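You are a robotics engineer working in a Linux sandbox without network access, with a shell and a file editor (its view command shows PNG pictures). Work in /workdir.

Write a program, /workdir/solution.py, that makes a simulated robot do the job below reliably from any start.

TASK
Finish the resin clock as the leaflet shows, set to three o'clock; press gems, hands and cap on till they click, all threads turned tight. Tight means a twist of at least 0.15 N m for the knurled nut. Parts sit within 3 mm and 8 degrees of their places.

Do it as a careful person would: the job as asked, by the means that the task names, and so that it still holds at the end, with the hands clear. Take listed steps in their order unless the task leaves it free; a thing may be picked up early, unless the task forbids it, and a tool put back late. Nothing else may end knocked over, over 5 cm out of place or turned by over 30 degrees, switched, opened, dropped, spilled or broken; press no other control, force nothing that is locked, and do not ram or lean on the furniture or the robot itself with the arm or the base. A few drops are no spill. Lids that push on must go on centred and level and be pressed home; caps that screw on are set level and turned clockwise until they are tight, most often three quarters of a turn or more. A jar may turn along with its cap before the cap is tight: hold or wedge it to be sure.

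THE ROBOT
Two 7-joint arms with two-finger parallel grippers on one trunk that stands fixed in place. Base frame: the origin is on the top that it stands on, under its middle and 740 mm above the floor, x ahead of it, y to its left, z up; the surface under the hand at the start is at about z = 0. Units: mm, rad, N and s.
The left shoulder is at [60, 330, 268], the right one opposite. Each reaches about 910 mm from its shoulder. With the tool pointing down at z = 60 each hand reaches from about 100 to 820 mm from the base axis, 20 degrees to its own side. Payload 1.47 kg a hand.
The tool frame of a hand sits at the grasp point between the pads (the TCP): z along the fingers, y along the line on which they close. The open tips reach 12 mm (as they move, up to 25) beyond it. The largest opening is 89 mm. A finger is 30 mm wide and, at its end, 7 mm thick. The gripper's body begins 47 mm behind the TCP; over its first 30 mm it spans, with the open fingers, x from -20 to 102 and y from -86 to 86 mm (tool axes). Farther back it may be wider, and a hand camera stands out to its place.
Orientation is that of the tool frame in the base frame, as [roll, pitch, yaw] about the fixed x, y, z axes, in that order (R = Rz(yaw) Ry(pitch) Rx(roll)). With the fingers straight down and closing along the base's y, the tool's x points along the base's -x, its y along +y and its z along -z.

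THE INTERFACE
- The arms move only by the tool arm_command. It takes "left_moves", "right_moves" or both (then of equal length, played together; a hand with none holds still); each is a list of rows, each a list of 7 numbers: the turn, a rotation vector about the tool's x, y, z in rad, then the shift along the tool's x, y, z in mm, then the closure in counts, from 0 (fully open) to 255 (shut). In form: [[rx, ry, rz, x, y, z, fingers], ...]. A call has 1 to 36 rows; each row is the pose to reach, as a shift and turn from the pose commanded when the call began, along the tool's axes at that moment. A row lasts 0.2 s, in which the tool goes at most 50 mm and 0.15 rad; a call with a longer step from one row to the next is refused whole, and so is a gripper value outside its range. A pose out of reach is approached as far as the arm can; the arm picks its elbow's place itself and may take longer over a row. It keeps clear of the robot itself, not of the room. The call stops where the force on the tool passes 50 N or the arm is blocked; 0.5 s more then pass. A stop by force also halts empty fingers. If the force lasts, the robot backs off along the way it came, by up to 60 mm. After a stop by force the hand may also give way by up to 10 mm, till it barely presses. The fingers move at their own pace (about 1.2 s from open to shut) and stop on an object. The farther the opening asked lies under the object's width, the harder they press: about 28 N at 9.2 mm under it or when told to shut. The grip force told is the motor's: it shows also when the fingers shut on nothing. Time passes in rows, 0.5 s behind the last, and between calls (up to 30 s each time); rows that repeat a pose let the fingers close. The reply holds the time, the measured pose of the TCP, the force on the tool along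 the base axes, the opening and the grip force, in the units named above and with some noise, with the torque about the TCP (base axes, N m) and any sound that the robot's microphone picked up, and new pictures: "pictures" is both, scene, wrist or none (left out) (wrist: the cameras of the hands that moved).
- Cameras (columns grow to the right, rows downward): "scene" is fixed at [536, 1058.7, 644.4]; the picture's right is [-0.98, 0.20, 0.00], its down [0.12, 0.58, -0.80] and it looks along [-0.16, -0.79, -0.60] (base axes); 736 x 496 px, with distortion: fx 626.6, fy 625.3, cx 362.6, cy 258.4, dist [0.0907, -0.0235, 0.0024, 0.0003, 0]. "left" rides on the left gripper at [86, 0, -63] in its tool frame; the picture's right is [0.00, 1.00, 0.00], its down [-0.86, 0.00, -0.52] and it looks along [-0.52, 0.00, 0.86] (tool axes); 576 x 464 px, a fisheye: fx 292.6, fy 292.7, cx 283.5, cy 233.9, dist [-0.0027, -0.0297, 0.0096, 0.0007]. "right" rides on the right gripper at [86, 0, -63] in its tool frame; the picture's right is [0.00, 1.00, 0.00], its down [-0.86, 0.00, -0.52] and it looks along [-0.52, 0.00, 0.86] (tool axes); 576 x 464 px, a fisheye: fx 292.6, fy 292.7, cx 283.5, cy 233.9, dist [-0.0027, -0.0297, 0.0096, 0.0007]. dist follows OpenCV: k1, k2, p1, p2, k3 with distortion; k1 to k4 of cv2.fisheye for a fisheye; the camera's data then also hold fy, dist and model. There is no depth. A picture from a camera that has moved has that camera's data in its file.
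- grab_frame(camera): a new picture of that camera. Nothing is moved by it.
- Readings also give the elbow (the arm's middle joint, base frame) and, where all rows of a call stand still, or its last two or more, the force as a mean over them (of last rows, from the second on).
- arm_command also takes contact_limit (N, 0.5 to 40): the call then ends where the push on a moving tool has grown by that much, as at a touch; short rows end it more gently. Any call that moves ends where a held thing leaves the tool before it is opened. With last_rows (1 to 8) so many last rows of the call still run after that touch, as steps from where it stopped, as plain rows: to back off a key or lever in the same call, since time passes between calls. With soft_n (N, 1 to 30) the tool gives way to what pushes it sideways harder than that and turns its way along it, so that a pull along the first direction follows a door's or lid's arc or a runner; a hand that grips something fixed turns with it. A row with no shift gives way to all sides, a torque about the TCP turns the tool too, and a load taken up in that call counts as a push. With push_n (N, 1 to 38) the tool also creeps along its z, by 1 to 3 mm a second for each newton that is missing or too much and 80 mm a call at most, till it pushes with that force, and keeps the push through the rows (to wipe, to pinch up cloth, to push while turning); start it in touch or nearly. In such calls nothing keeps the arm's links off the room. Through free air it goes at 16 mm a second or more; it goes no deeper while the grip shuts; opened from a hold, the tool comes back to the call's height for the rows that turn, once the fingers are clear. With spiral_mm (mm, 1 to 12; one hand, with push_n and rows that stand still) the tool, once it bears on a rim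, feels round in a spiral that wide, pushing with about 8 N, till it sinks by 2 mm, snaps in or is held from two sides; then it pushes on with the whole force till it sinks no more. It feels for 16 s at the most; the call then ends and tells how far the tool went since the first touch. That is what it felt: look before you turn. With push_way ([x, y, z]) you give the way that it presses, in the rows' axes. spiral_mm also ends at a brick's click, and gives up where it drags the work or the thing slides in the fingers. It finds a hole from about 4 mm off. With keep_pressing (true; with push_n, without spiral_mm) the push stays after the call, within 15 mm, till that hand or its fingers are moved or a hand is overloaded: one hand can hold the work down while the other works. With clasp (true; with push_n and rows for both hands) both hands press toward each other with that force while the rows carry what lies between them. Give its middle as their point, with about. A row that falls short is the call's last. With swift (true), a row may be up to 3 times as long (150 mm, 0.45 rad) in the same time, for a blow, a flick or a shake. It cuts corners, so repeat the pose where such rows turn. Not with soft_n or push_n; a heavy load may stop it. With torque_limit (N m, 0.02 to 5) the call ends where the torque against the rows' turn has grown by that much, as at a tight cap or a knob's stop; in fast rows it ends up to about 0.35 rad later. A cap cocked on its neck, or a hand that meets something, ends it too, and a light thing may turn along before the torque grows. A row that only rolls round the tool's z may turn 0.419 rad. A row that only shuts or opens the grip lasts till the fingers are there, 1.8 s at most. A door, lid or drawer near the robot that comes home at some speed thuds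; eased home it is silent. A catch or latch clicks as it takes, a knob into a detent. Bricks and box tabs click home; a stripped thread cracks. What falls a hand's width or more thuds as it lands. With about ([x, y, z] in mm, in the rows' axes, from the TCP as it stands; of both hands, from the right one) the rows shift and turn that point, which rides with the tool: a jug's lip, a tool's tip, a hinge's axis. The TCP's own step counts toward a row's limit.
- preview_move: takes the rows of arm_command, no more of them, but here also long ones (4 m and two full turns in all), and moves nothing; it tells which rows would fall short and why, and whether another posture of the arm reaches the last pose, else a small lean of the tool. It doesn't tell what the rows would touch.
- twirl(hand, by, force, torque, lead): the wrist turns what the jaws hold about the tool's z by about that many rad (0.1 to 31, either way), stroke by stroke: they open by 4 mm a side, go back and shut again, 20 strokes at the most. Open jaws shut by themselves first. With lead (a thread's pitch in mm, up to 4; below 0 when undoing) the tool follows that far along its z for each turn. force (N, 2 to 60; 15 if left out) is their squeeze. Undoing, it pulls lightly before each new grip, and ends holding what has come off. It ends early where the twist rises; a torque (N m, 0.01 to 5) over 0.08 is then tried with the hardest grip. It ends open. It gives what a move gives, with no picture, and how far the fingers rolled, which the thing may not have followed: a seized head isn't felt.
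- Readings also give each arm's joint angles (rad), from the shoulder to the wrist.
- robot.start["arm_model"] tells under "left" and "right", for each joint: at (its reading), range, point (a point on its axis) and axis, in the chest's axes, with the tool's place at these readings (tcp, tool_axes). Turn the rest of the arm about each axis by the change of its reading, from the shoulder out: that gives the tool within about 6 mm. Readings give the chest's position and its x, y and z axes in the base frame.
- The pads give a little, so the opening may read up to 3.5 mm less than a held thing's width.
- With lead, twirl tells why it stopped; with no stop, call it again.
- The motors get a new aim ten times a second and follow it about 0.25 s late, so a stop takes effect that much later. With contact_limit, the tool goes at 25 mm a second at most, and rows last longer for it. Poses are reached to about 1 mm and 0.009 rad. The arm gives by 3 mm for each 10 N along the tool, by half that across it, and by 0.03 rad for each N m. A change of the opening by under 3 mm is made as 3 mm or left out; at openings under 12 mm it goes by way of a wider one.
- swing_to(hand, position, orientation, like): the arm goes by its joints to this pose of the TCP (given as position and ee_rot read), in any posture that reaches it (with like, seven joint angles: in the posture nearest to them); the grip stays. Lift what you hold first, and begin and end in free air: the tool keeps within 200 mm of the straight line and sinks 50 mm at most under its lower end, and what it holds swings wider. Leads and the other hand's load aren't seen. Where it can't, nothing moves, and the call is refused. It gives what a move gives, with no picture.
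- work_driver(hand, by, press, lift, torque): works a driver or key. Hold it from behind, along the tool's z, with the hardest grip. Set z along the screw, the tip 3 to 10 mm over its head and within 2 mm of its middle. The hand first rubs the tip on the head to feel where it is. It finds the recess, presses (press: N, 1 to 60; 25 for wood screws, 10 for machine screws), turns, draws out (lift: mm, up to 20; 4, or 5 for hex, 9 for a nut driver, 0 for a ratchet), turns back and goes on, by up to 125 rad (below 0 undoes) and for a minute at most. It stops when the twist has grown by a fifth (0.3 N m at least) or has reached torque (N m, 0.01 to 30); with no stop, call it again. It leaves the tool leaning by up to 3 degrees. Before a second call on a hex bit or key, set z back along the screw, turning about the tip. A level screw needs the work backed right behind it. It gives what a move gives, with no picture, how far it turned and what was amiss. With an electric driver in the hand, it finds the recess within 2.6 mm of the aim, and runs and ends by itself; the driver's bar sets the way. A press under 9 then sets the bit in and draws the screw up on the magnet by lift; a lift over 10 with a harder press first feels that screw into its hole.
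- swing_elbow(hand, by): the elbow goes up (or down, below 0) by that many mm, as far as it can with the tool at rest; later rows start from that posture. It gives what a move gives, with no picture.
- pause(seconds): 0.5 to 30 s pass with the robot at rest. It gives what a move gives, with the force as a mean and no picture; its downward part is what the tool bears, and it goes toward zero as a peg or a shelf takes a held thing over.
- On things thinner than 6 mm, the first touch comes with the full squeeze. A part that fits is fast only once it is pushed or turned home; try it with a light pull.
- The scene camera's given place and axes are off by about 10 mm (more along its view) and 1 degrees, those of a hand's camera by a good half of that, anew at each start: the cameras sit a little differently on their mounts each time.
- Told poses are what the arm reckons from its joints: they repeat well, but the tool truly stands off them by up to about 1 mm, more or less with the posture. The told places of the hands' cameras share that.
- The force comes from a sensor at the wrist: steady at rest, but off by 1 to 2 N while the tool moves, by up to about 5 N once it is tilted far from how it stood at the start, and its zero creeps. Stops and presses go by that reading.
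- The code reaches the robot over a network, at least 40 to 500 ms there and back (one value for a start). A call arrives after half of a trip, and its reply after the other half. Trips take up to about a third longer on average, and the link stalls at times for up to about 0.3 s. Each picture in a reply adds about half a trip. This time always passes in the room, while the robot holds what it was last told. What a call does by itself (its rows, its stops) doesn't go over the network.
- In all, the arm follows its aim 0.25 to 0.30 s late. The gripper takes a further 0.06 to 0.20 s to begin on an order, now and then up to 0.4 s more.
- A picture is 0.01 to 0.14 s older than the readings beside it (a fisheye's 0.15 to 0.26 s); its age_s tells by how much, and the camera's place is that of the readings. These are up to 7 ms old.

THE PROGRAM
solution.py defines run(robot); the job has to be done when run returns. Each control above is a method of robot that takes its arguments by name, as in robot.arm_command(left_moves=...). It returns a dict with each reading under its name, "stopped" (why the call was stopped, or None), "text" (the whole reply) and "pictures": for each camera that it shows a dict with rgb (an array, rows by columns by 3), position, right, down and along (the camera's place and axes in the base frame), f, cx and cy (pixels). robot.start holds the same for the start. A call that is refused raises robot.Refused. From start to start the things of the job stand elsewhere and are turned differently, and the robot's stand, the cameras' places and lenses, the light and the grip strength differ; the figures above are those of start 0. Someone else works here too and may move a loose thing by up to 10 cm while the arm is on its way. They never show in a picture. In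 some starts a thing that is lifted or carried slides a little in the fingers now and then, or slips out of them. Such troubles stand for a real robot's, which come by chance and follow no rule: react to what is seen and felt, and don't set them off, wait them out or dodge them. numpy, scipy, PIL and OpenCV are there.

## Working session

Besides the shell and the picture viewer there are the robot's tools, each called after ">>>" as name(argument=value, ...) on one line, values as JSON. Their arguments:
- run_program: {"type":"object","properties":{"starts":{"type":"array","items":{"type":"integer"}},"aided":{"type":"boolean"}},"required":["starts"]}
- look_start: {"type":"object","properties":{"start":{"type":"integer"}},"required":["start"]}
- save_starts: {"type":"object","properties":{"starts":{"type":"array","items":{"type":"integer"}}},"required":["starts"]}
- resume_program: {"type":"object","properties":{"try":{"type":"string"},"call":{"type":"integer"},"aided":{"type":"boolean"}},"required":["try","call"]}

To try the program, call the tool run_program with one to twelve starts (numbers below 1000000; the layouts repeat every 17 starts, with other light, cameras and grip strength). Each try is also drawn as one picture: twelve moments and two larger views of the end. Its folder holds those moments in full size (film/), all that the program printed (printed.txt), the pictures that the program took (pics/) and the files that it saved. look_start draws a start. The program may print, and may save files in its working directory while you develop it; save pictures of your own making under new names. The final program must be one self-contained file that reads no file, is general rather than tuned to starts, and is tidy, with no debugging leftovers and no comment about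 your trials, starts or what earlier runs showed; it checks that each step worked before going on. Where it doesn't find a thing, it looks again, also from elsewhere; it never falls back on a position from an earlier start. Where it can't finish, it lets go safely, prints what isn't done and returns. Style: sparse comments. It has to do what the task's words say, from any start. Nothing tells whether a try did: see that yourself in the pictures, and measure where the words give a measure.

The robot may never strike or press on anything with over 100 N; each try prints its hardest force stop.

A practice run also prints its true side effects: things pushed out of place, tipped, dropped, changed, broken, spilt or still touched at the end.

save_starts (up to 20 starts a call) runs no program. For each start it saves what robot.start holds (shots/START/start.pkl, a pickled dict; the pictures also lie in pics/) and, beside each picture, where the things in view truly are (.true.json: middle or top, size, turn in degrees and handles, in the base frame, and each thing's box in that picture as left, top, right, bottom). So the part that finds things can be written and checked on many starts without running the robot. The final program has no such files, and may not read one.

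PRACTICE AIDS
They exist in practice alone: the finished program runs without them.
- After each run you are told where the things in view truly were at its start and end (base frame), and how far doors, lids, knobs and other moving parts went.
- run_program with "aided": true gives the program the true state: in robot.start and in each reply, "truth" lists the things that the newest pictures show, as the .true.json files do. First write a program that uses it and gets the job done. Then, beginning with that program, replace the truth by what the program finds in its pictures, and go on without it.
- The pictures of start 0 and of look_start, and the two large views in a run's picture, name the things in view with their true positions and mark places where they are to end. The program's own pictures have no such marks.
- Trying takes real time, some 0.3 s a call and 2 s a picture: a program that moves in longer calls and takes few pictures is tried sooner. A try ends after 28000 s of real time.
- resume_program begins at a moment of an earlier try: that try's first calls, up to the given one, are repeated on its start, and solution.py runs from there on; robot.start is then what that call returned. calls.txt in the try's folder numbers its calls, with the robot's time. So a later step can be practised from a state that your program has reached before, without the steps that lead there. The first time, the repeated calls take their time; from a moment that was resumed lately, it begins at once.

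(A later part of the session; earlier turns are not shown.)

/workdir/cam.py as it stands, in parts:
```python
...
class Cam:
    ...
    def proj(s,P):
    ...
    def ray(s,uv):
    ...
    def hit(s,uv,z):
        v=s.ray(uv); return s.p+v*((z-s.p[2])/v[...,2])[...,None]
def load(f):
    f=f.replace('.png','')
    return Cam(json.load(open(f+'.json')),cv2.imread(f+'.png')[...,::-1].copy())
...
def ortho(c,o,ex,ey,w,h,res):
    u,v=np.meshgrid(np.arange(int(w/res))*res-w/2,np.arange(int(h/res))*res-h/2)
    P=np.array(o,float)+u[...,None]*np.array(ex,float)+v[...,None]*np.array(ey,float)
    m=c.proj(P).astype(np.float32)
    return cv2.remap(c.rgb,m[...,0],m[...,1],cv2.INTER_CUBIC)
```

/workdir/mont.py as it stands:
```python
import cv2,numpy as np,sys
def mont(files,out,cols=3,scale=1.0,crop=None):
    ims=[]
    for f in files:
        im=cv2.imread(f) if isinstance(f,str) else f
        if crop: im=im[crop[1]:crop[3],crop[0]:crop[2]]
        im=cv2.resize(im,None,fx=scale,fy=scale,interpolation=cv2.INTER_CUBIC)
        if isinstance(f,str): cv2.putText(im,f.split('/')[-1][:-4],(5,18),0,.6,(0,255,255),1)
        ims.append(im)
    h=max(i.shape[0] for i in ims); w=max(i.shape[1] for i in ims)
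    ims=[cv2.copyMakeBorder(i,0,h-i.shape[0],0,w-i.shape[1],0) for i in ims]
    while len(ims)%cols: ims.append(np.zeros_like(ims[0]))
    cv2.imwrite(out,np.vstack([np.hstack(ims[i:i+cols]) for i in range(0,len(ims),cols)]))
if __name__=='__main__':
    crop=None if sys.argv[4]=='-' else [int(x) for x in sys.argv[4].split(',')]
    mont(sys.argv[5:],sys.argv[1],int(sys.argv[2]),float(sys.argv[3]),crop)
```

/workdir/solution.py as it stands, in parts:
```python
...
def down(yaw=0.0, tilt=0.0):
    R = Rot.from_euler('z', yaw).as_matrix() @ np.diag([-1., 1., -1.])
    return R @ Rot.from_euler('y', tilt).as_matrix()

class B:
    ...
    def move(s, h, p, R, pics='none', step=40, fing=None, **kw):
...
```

View /workdir/v/a.png

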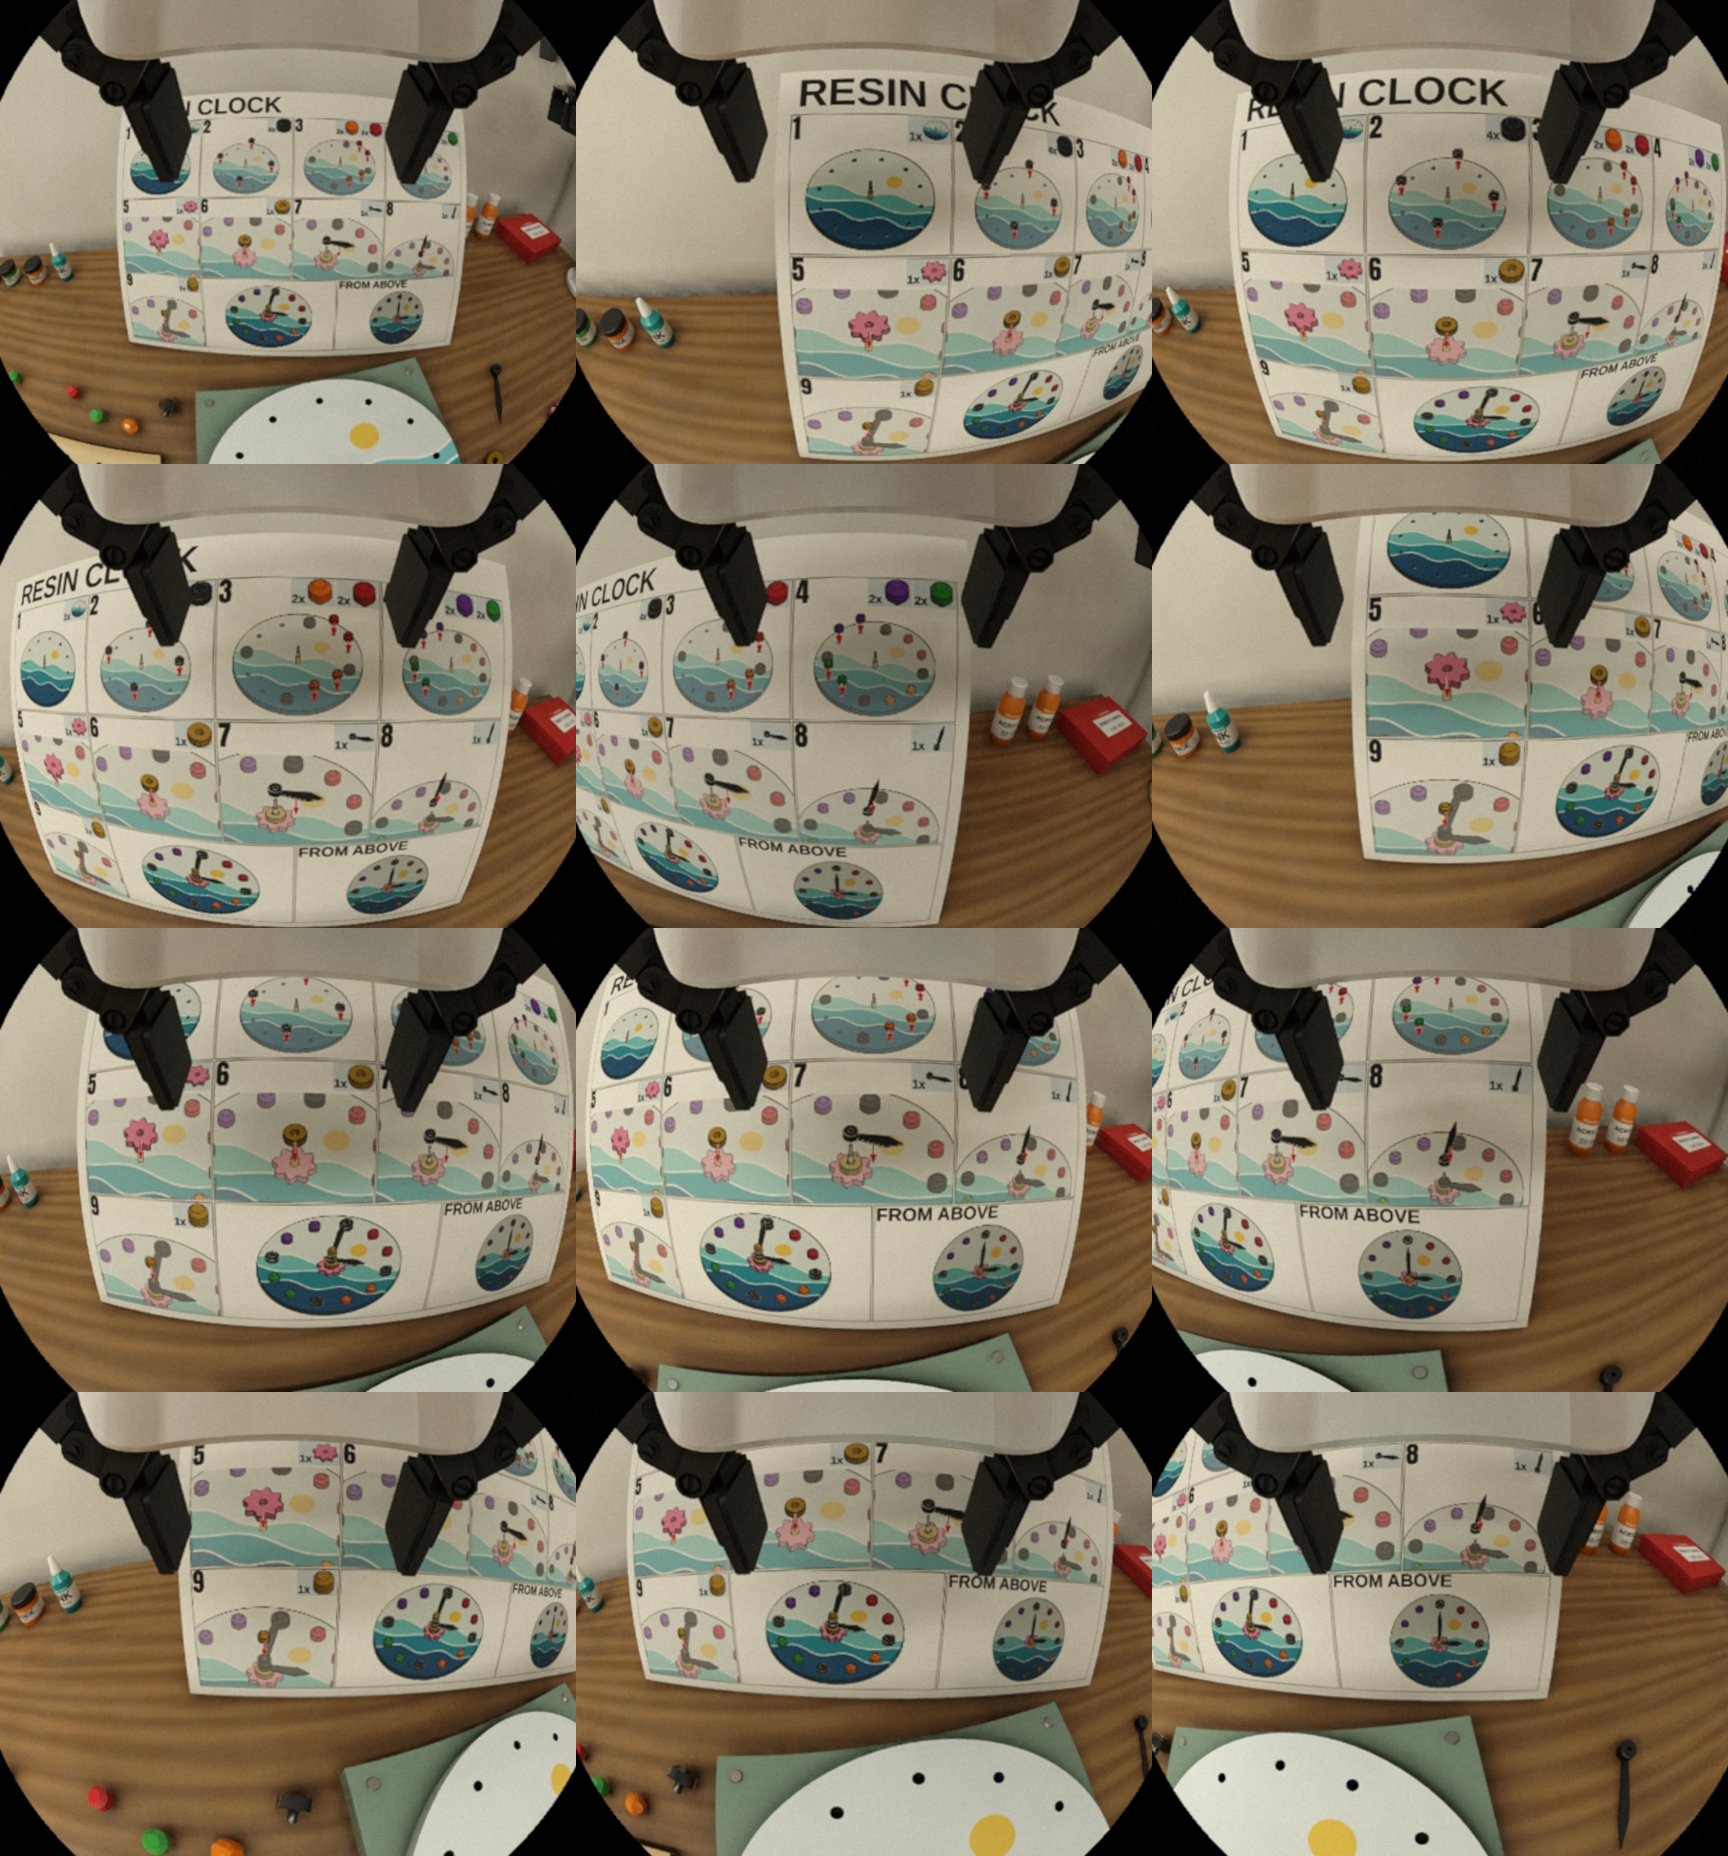

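View /workdir/v/b.png

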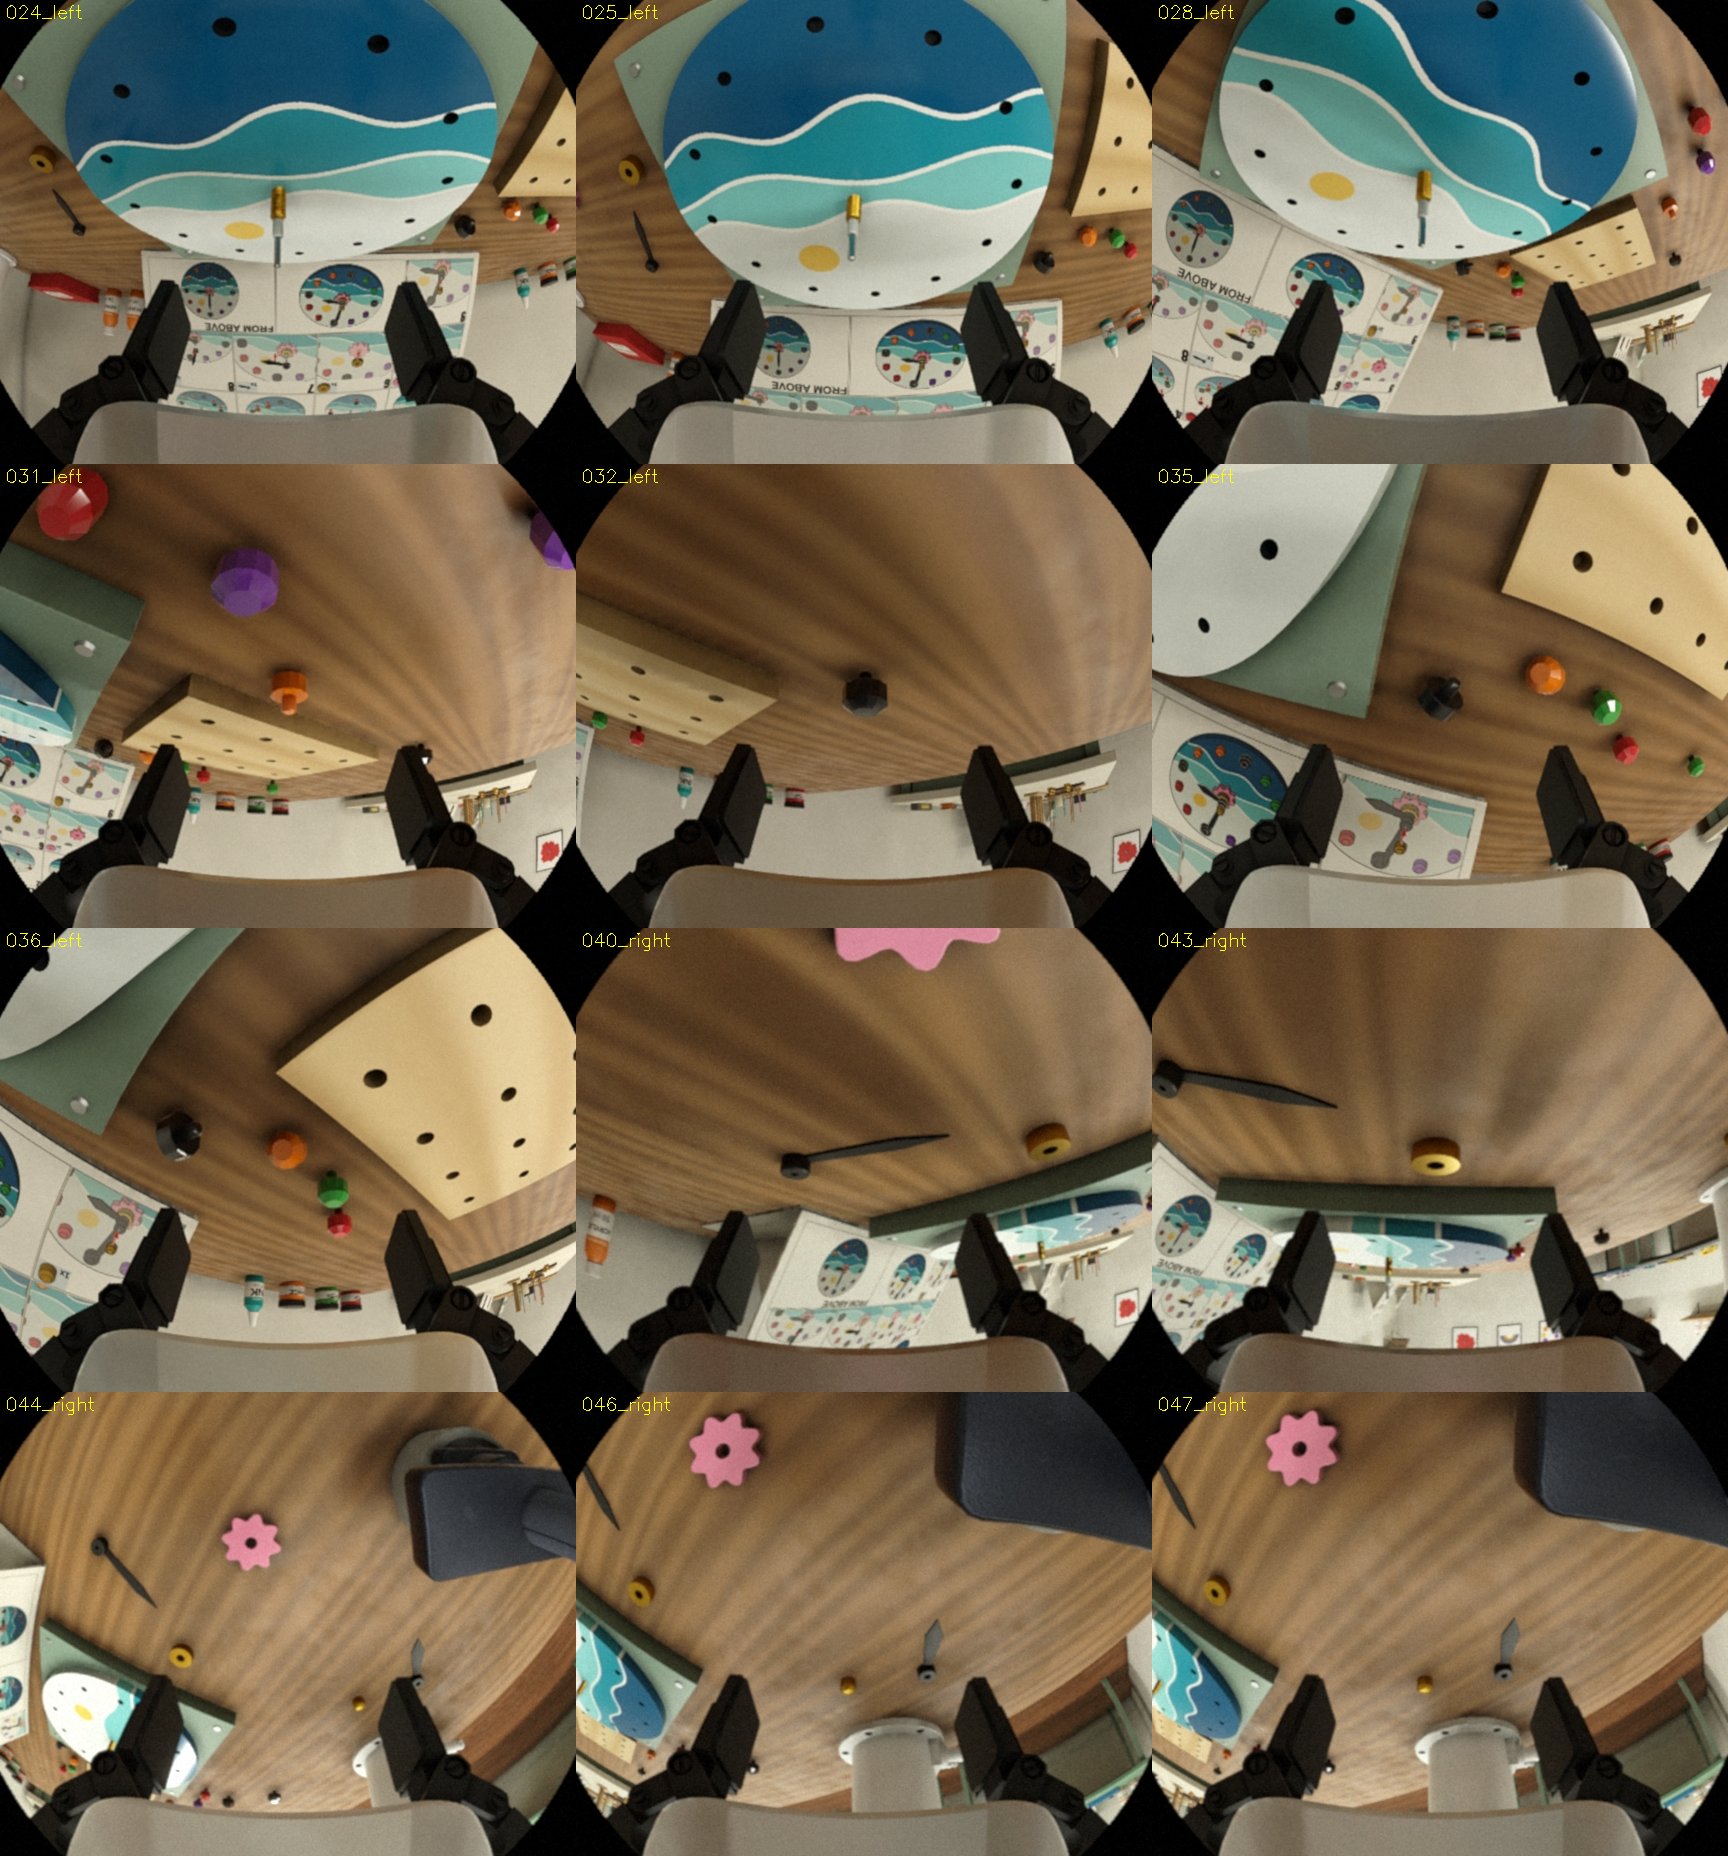

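```bash
cd /workdir; python3 - <<'EOF'
import glob,cv2,numpy as np
from mont import mont
P='runs/004_start13/pics/'
def cr(n,x,y,r=45):
    im=cv2.imread(P+n+'.png')[y-r:y+r,x-r:x+r]
    im=(255*(im/255.)**0.7).astype(np.uint8)
    return cv2.resize(im[::-1,::-1],(450,450),interpolation=cv2.INTER_CUBIC)
mont([cr('024_left',278,228),cr('031_left',290,228),cr('031_left',245,118),cr('032_left',290,230),cr('035_left',290,233),cr('036_left',180,205),cr('040_right',225,235),cr('043_right',285,228),
cr('013_left',275,225),cr('015_left',258,340,60),cr('021_left',290,250,60),cr('046_right',310,275,60)],'v/a.png',4,1)
EOF
```

```text
(no output)
```

View /workdir/v/a.png

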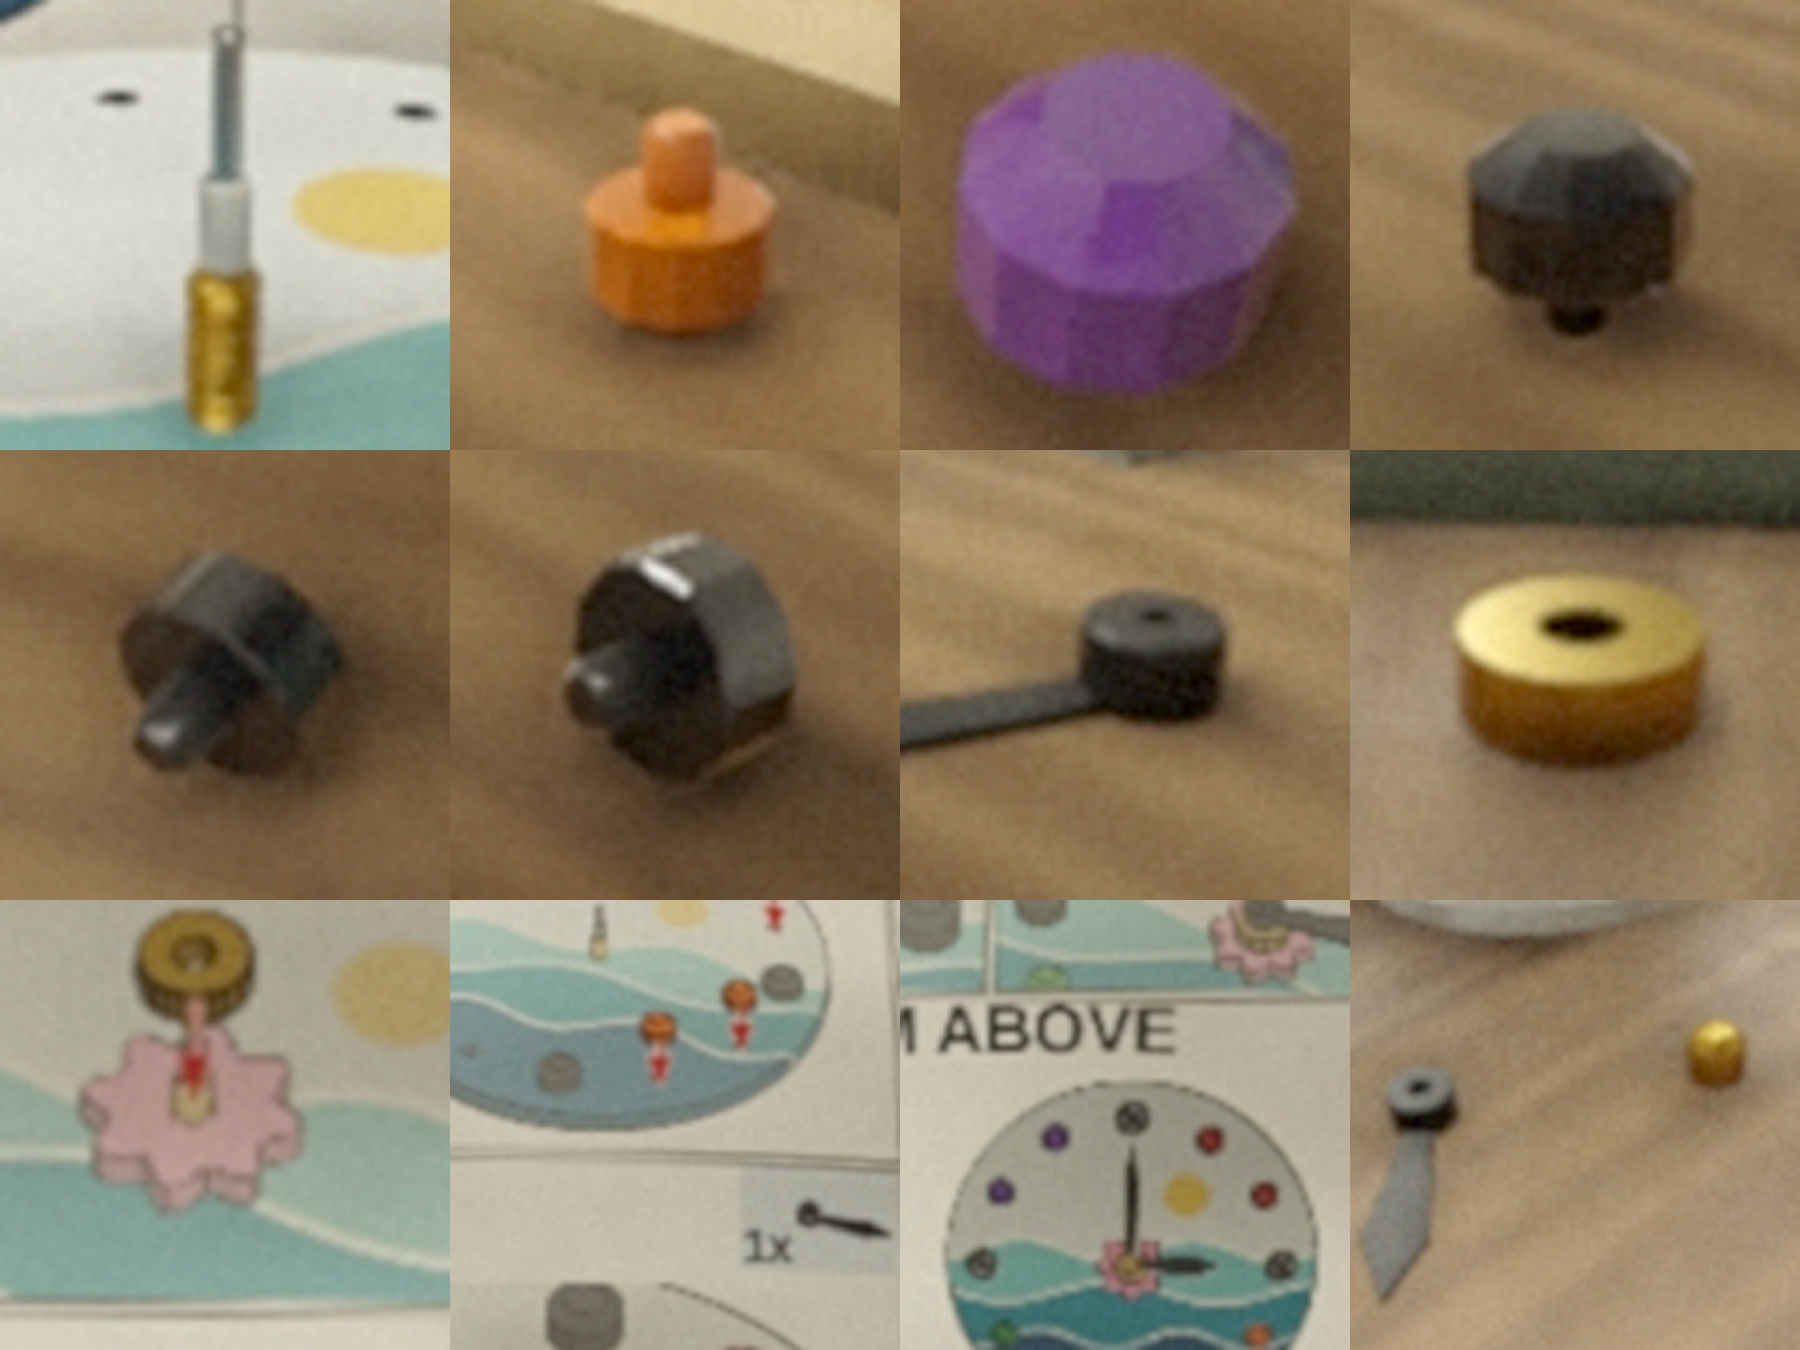

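```bash
cd /workdir; python3 - <<'EOF'
import glob,cv2,numpy as np
from mont import mont
cen={0:(255,190),1:(325,180),2:(362,160),3:(300,168),4:(268,198),5:(392,120),6:(395,120),7:(222,218),8:(428,250),9:(188,258),10:(518,217),11:(315,235),12:(460,205),13:(182,210),14:(283,287),15:(290,220),16:(233,238)}
ims=[]
for s,(x,y) in cen.items():
    im=cv2.imread(f'shots/{s}/pics/000_scene.png')[y-35:y+35,x-35:x+35]
    ims.append(cv2.resize(im,(300,300),interpolation=cv2.INTER_CUBIC))
from cam import *
c=load('runs/004_start13/pics/021_left')
yaw=-0.94;f=np.array([np.cos(yaw),np.sin(yaw),0]);l=np.array([-f[1],f[0],0]);up=f*.5+np.array([0,0,.866])
c=load('runs/004_start13/pics/016_left')
o=c.p+c.ray((576-258,464-350))*190
ims.append(cv2.resize(ortho(c,o,-l,-up,40,40,.1)[...,::-1],(300,300)))
mont(ims,'v/a.png',6,1)
EOF
```

```text
(no output)
```

View /workdir/v/a.png

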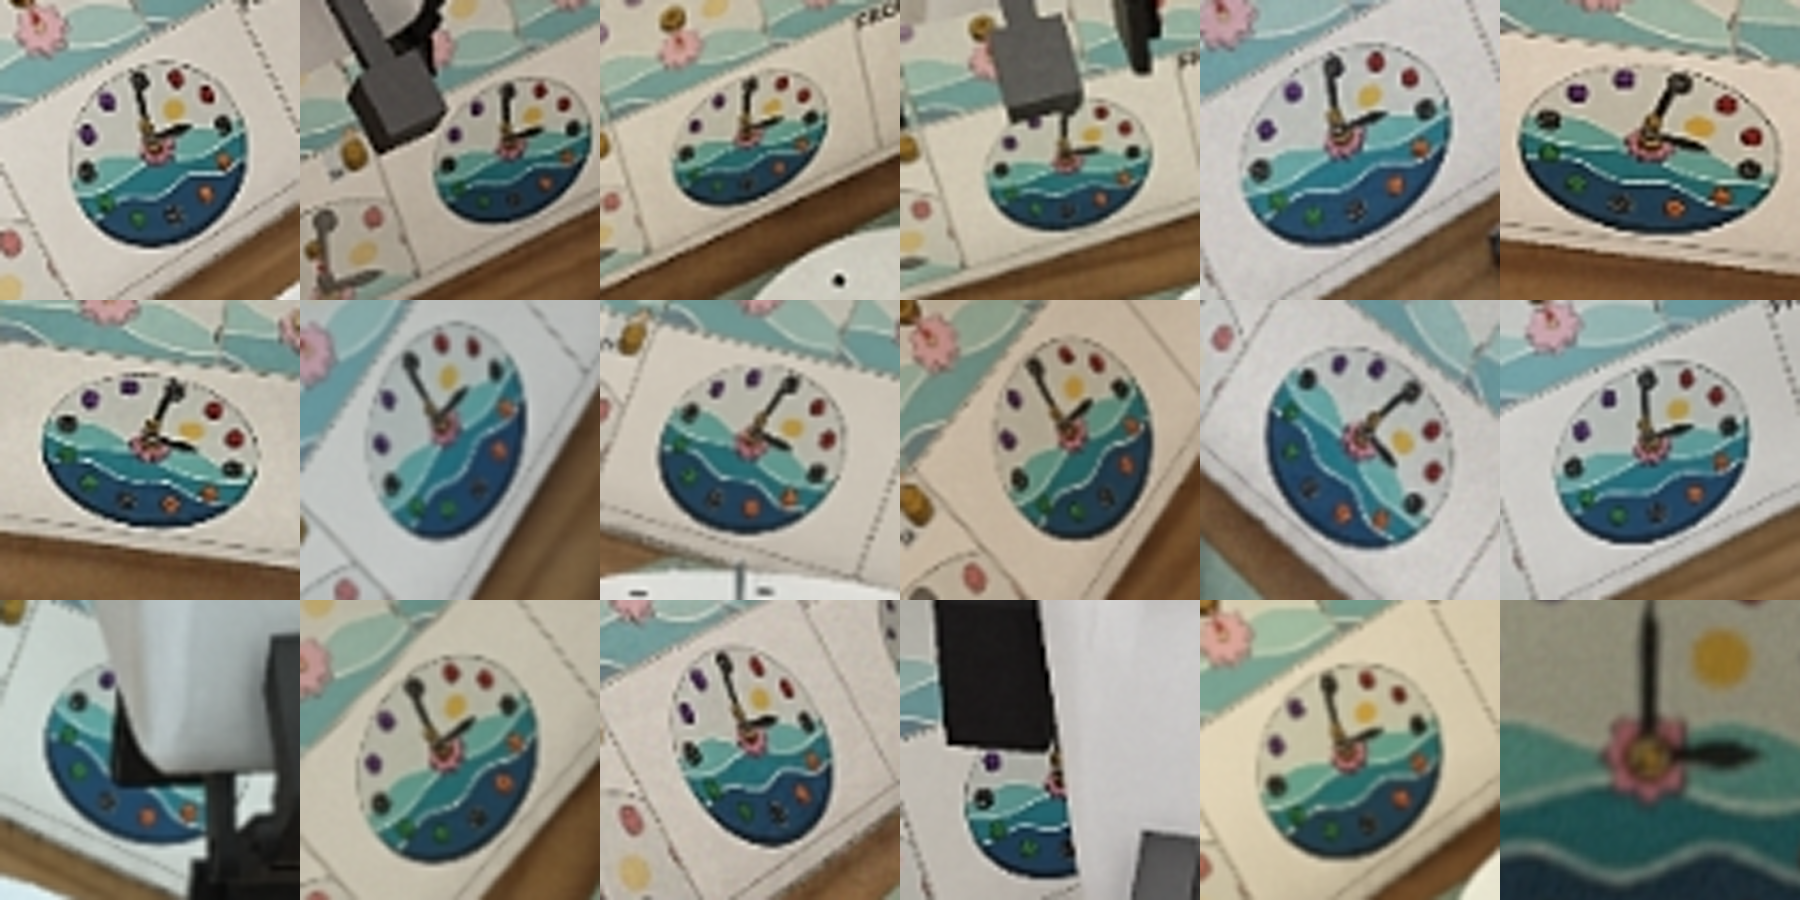

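```bash
cd /workdir; cat > ba.py <<'EOF'
from cam import *
import glob
from scipy.optimize import least_squares
from scipy import ndimage as ni
fs=['runs/003_start13/pics/%03d_left'%i for i in (0,2,3,4,5,6,7,12,14)]+['runs/004_start13/pics/%03d_left'%i for i in (4,20,21,24,25,28,35)]
cams=[load(f) for f in fs]
def blobs(c):
    g=c.rgb.astype(np.float32).max(2); g=cv2.GaussianBlur(g,(0,0),.7)
    bg=cv2.medianBlur(g.astype(np.uint8),41).astype(np.float32)
    m=(g<.5*bg)&(g<60); lab,n=ni.label(m); out=[]
    for i,sl in enumerate(ni.find_objects(lab),1):
        k=lab[sl]==i
        if 4<k.sum()<600:
            y,x=np.nonzero(k); out.append((x.mean()+sl[1].start,y.mean()+sl[0].start,k.sum()))
    return np.array(out)
B=[blobs(c) for c in cams]
def holes(x):
    a=x[3]-np.arange(12)*np.pi/6
    return np.stack([x[0]+x[4]*np.cos(a),x[1]+x[4]*np.sin(a),np.full(12,x[2])],1)
import copy
def adj(c,x):
    d=copy.copy(c); d.p=c.p+c.R@x[5:8]; d.R=c.R@Rot.from_rotvec(x[8:11]).as_matrix(); return d
x=np.array([421,195,32,-.785,94,0,0,0,0,0,0.])
for tol in (14,6,3):
    obs=[]
    for c,b in zip(cams,B):
        uv=adj(c,x).proj(holes(x)); D=np.linalg.norm(uv[:,None]-b[None,:,:2],axis=2); j=D.argmin(1); ok=D.min(1)<tol
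        obs.append((ok,b[j[ok],:2],b[j[ok],2]))
    f=lambda x:np.concatenate([(adj(c,x).proj(holes(x))[ok]-u).ravel() for c,(ok,u,_) in zip(cams,obs)])
    r=least_squares(f,x,loss='soft_l1',f_scale=.5); x=r.x
    print(np.round(x,4),np.std(r.fun),len(r.fun))
print(np.round(np.sqrt(np.diag(np.linalg.inv(r.jac.T@r.jac)))*.4,4))
for fn,c,(ok,u,a) in zip(fs,cams,obs):
    d=adj(c,x); e=d.hit(u,x[2])-holes(x)[ok]
    H=holes(x)[ok]; J=np.stack([d.proj(H+[1,0,0])-d.proj(H),d.proj(H+[0,1,0])-d.proj(H)],1)
    print(fn[-22:],ok.sum(),np.round(e.mean(0)[:2],2),np.round(e.std(0)[:2],2),'dia',np.round(np.median(2*np.sqrt(a/np.abs(np.linalg.det(J))/np.pi)),2))
np.save('x13.npy',x)
c=adj(cams[12],x)
for z in range(30,80,2): print(z,np.round(c.proj([x[0],x[1],z]),1),end=';')
n=np.array([np.cos(-.94),np.sin(-.94),0]); l=np.array([-n[1],n[0],0])
im=ortho(c,[x[0],x[1],55],-l,[0,0,-1],30,60,.06)
for z in range(26,85,2):
    y=int((85-z)/.06); cv2.line(im,(0,y),(40 if z%10 else 150,y),(255,0,0),1); cv2.putText(im,str(z),(50,y),0,.5,(255,0,0))
for u in range(-14,15,1): cv2.line(im,(int((15+u)/.06),970),(int((15+u)/.06),1000),(255,0,0),1)
top=ortho(adj(cams[3],x),[x[0],x[1],x[2]],[np.sin(x[3]),-np.cos(x[3]),0],[-np.cos(x[3]),-np.sin(x[3]),0],300,300,.3)
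cv2.imwrite('v/a.png',np.hstack([im,top])[...,::-1])
EOF
python3 ba.py
```

```text
[ 4.181582e+02  1.903477e+02  3.211290e+01 -7.846000e-01  9.510190e+01
  2.136000e-01  4.685800e+00 -1.073460e+01  2.200000e-03 -1.550000e-02
 -4.300000e-03] 1.9021312820133347 198
[ 4.180867e+02  1.902883e+02  3.207630e+01 -7.849000e-01  9.511290e+01
  1.207000e-01  4.694700e+00 -1.073720e+01  2.200000e-03 -1.550000e-02
 -3.900000e-03] 0.4522149817255226 220
[ 4.180775e+02  1.902812e+02  3.209740e+01 -7.849000e-01  9.512280e+01
  1.148000e-01  4.739500e+00 -1.076280e+01  2.300000e-03 -1.550000e-02
 -4.000000e-03] 0.33621190062013856 218
[0.0778 0.0844 0.1276 0.0004 0.0369 0.1154 0.1696 0.096  0.0005 0.0004
 0.0004]
_start13/pics/000_left 4 [0.03 0.31] [0.12 0.23] dia 4.86
_start13/pics/002_left 8 [ 0.18 -0.1 ] [0.13 0.16] dia 4.7
_start13/pics/003_left 12 [-0.17 -0.15] [0.17 0.17] dia 4.65
_start13/pics/004_left 12 [-0.29  0.05] [0.59 0.19] dia 5.38
_start13/pics/005_left 6 [0.02 0.09] [0.25 0.26] dia 4.73
_start13/pics/006_left 7 [-0.08  0.22] [0.2  0.24] dia 5.58
_start13/pics/007_left 3 [0.09 0.06] [0.07 0.1 ] dia 6.23
_start13/pics/012_left 4 [-0.03 -0.07] [0.07 0.05] dia 6.23
_start13/pics/014_left 6 [ 0.16 -0.58] [0.36 1.08] dia 5.53
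_start13/pics/004_left 6 [ 0.07 -0.11] [0.15 0.13] dia 5.0
_start13/pics/020_left 4 [0.31 0.21] [0.03 0.07] dia 6.16
_start13/pics/021_left 5 [-0.23  0.18] [0.73 0.04] dia 5.87
_start13/pics/024_left 8 [ 0.12 -0.11] [0.29 0.13] dia 6.6
_start13/pics/025_left 12 [0.1  0.03] [0.13 0.08] dia 5.76
_start13/pics/028_left 10 [-0.22 -0.04] [0.11 0.06] dia 6.25
_start13/pics/035_left 2 [ 0.12 -0.06] [0.04 0.03] dia 6.62
30 [278.6 185.9];32 [278.6 188.9];34 [278.5 192. ];36 [278.5 195.1];38 [278.4 198.2];40 [278.3 201.4];42 [278.3 204.7];44 [278.2 208. ];46 [278.1 211.3];48 [278.1 214.6];50 [278.  218.1];52 [278.  221.5];54 [277.9 225. ];56 [277.8 228.5];58 [277.8 232.1];60 [277.7 235.8];62 [277.6 239.4];64 [277.6 243.1];66 [277.5 246.9];68 [277.4 250.7];70 [277.4 254.5];72 [277.3 258.4];74 [277.2 262.3];76 [277.2 266.2];78 [277.1 270.2];
```

View /workdir/v/a.png

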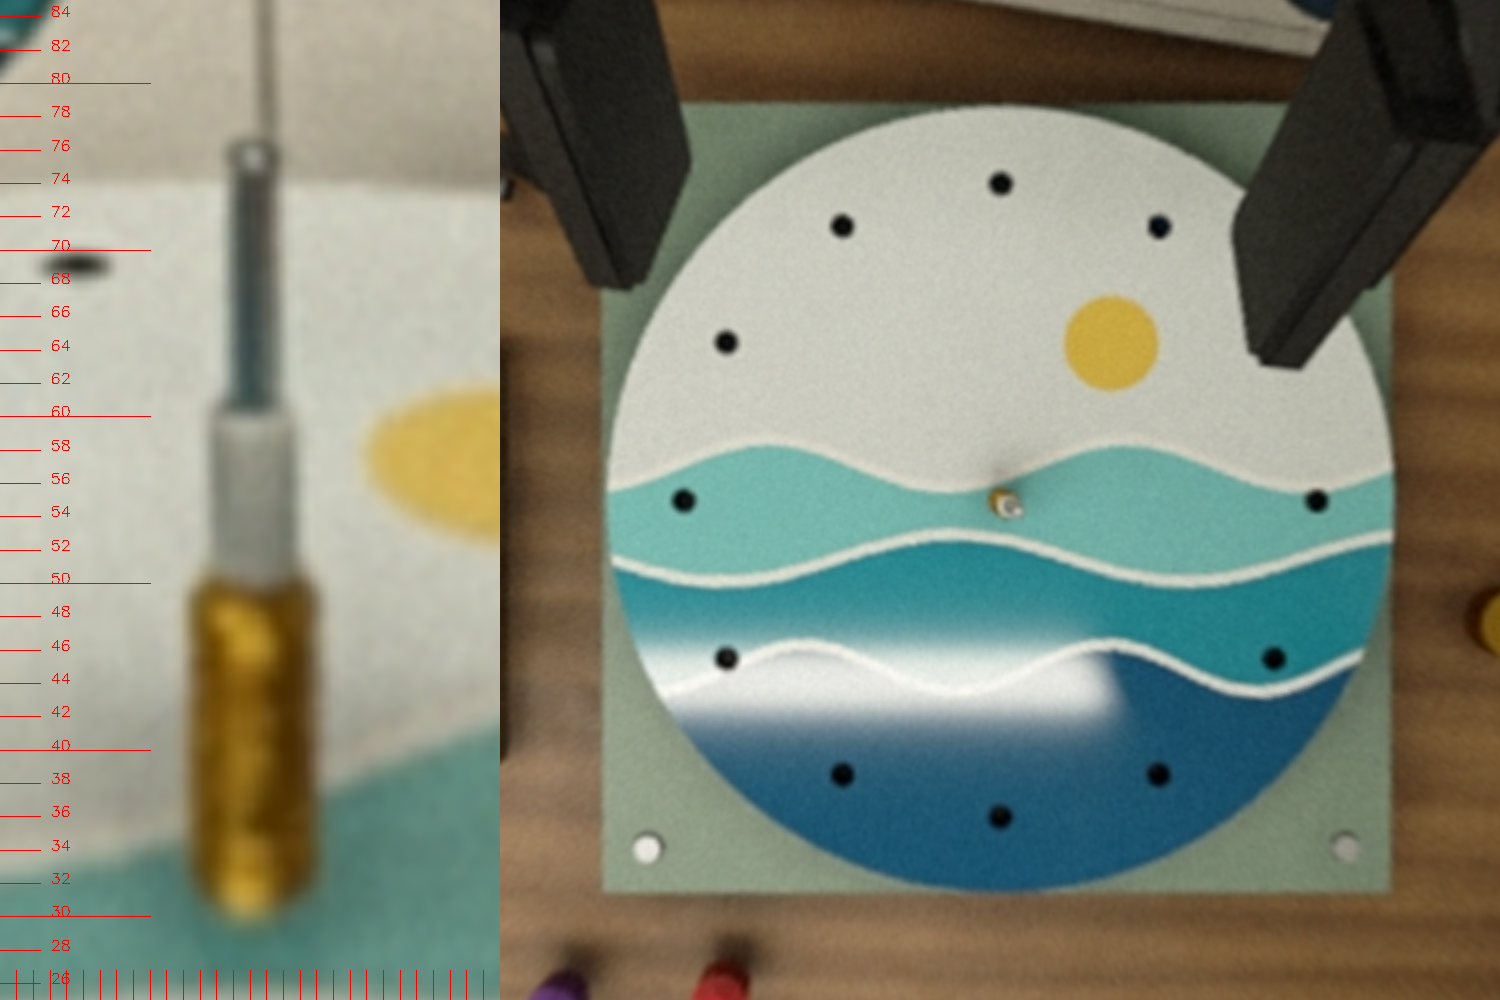

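```bash
cd /workdir; python3 - <<'EOF'
s=open('solution.py').read()
s=s[:s.index('def run')]+'''def brief(r, h):
    skip = ('chest', 'elbow', 'joint', 'ee_rot')
    other = 'right' if h == 'left' else 'left'
    print('   ', ' | '.join(l.replace(h + '_', '') for l in r['text'].split('\\n') if not any(k in l for k in skip) and not l.startswith(other + '_')))
def run(robot):
    b = B(robot)
    h = 'left'
    b.move('right', [300, -250, 300], down())
    b.move(h, [401, 409, 120], down())
    for c in (50, 100, 150, 170, 190, 210, 230, 255):
        b.last = robot.arm_command(left_moves=[[0] * 6 + [c]], pictures='wrist' if c in (150, 255) else 'none'); brief(b.last, h)
    b.fing[h] = 255
    for k in range(4):
        b.move(h, [330, 470, 120], down())
    for k in range(3):
        b.last = robot.arm_command(left_moves=[[0, 0, 0, .3, 0, 0, 255]] * 2, pictures='none'); brief(b.last, h)
    b.move(h, [310, 500, 35], down())
    b.move(h, [310, 500, 15], down(), step=2, contact_limit=2); brief(b.last, h)
    b.last = robot.pause(seconds=0.5); brief(b.last, h)
    b.move(h, [310, 500, 35], down(), fing=195)
    b.move(h, [310, 500, 15], down(), step=2, contact_limit=2); brief(b.last, h)
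    b.move(h, [310, 500, 80], down(), fing=150)
    b.move(h, [368, 497, 80], down(), pics='wrist')
    b.move(h, [368, 497, 35.5], down(), step=15)
    b.move(h, [368, 497, 35.5], down(), pics='wrist')
    b.last = robot.arm_command(left_moves=[[0] * 6 + [255]], pictures='wrist'); brief(b.last, h); b.fing[h] = 255
    b.move(h, [368, 497, 100], down(), pics='wrist'); brief(b.last, h)
    a = -0.785 - 10 * np.pi / 6
    H = np.array([418.08 + 95 * np.cos(a), 190.28 + 95 * np.sin(a), 32])
    b.move(h, H + [0, 0, 70], down())
    b.move(h, H + [0, 0, 40], down())
    b.move(h, H + [0, 0, 40], down(), pics='wrist')
    b.move(h, H + [0, 0, 24], down(), step=1, contact_limit=4); brief(b.last, h)
    b.last = robot.arm_command(left_moves=[[0] * 6 + [255]] * 10, push_n=15, pictures='wrist'); brief(b.last, h)
    b.last = robot.arm_command(left_moves=[[0] * 6 + [255]] * 10, push_n=30, pictures='wrist'); brief(b.last, h)
    b.last = robot.arm_command(left_moves=[[0] * 6 + [150]], pictures='wrist'); brief(b.last, h); b.fing[h] = 150
    b.move(h, H + [0, 0, 80], down(), pics='wrist')
    print([t for t in b.last['truth'] if 'purple' in t['name']])
    # off-centre insertion with the spiral
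    b.move(h, [401, 409, 100], down())
    b.move(h, [401, 409, 35.5], down(), step=15)
    b.last = robot.arm_command(left_moves=[[0] * 6 + [255]], pictures='none'); brief(b.last, h); b.fing[h] = 255
    b.move(h, [401, 409, 100], down())
    a = -0.785 - 11 * np.pi / 6
    H = np.array([418.08 + 95 * np.cos(a), 190.28 + 95 * np.sin(a), 32]) + [2, 0, 0]
    b.move(h, H + [0, 0, 70], down())
    b.move(h, H + [0, 0, 40], down())
    b.move(h, H + [0, 0, 24], down(), step=1, contact_limit=4); brief(b.last, h)
    b.last = robot.arm_command(left_moves=[[0] * 6 + [255]] * 5, push_n=30, spiral_mm=4, pictures='wrist'); brief(b.last, h)
    b.last = robot.arm_command(left_moves=[[0] * 6 + [150]], pictures='none'); brief(b.last, h); b.fing[h] = 150
    b.move(h, H + [0, 0, 80], down(), pics='wrist')
    print([t for t in b.last['truth'] if 'purple' in t['name']])
    print(b.last.keys())
    print(robot.preview_move(left_moves=[[0, 0, 0, 0, 0, -100, 150], [0, 0, 0, 400, 200, 0, 150]]))
'''
open('solution.py','w').write(s)
EOF
```

```text
(no output)
```

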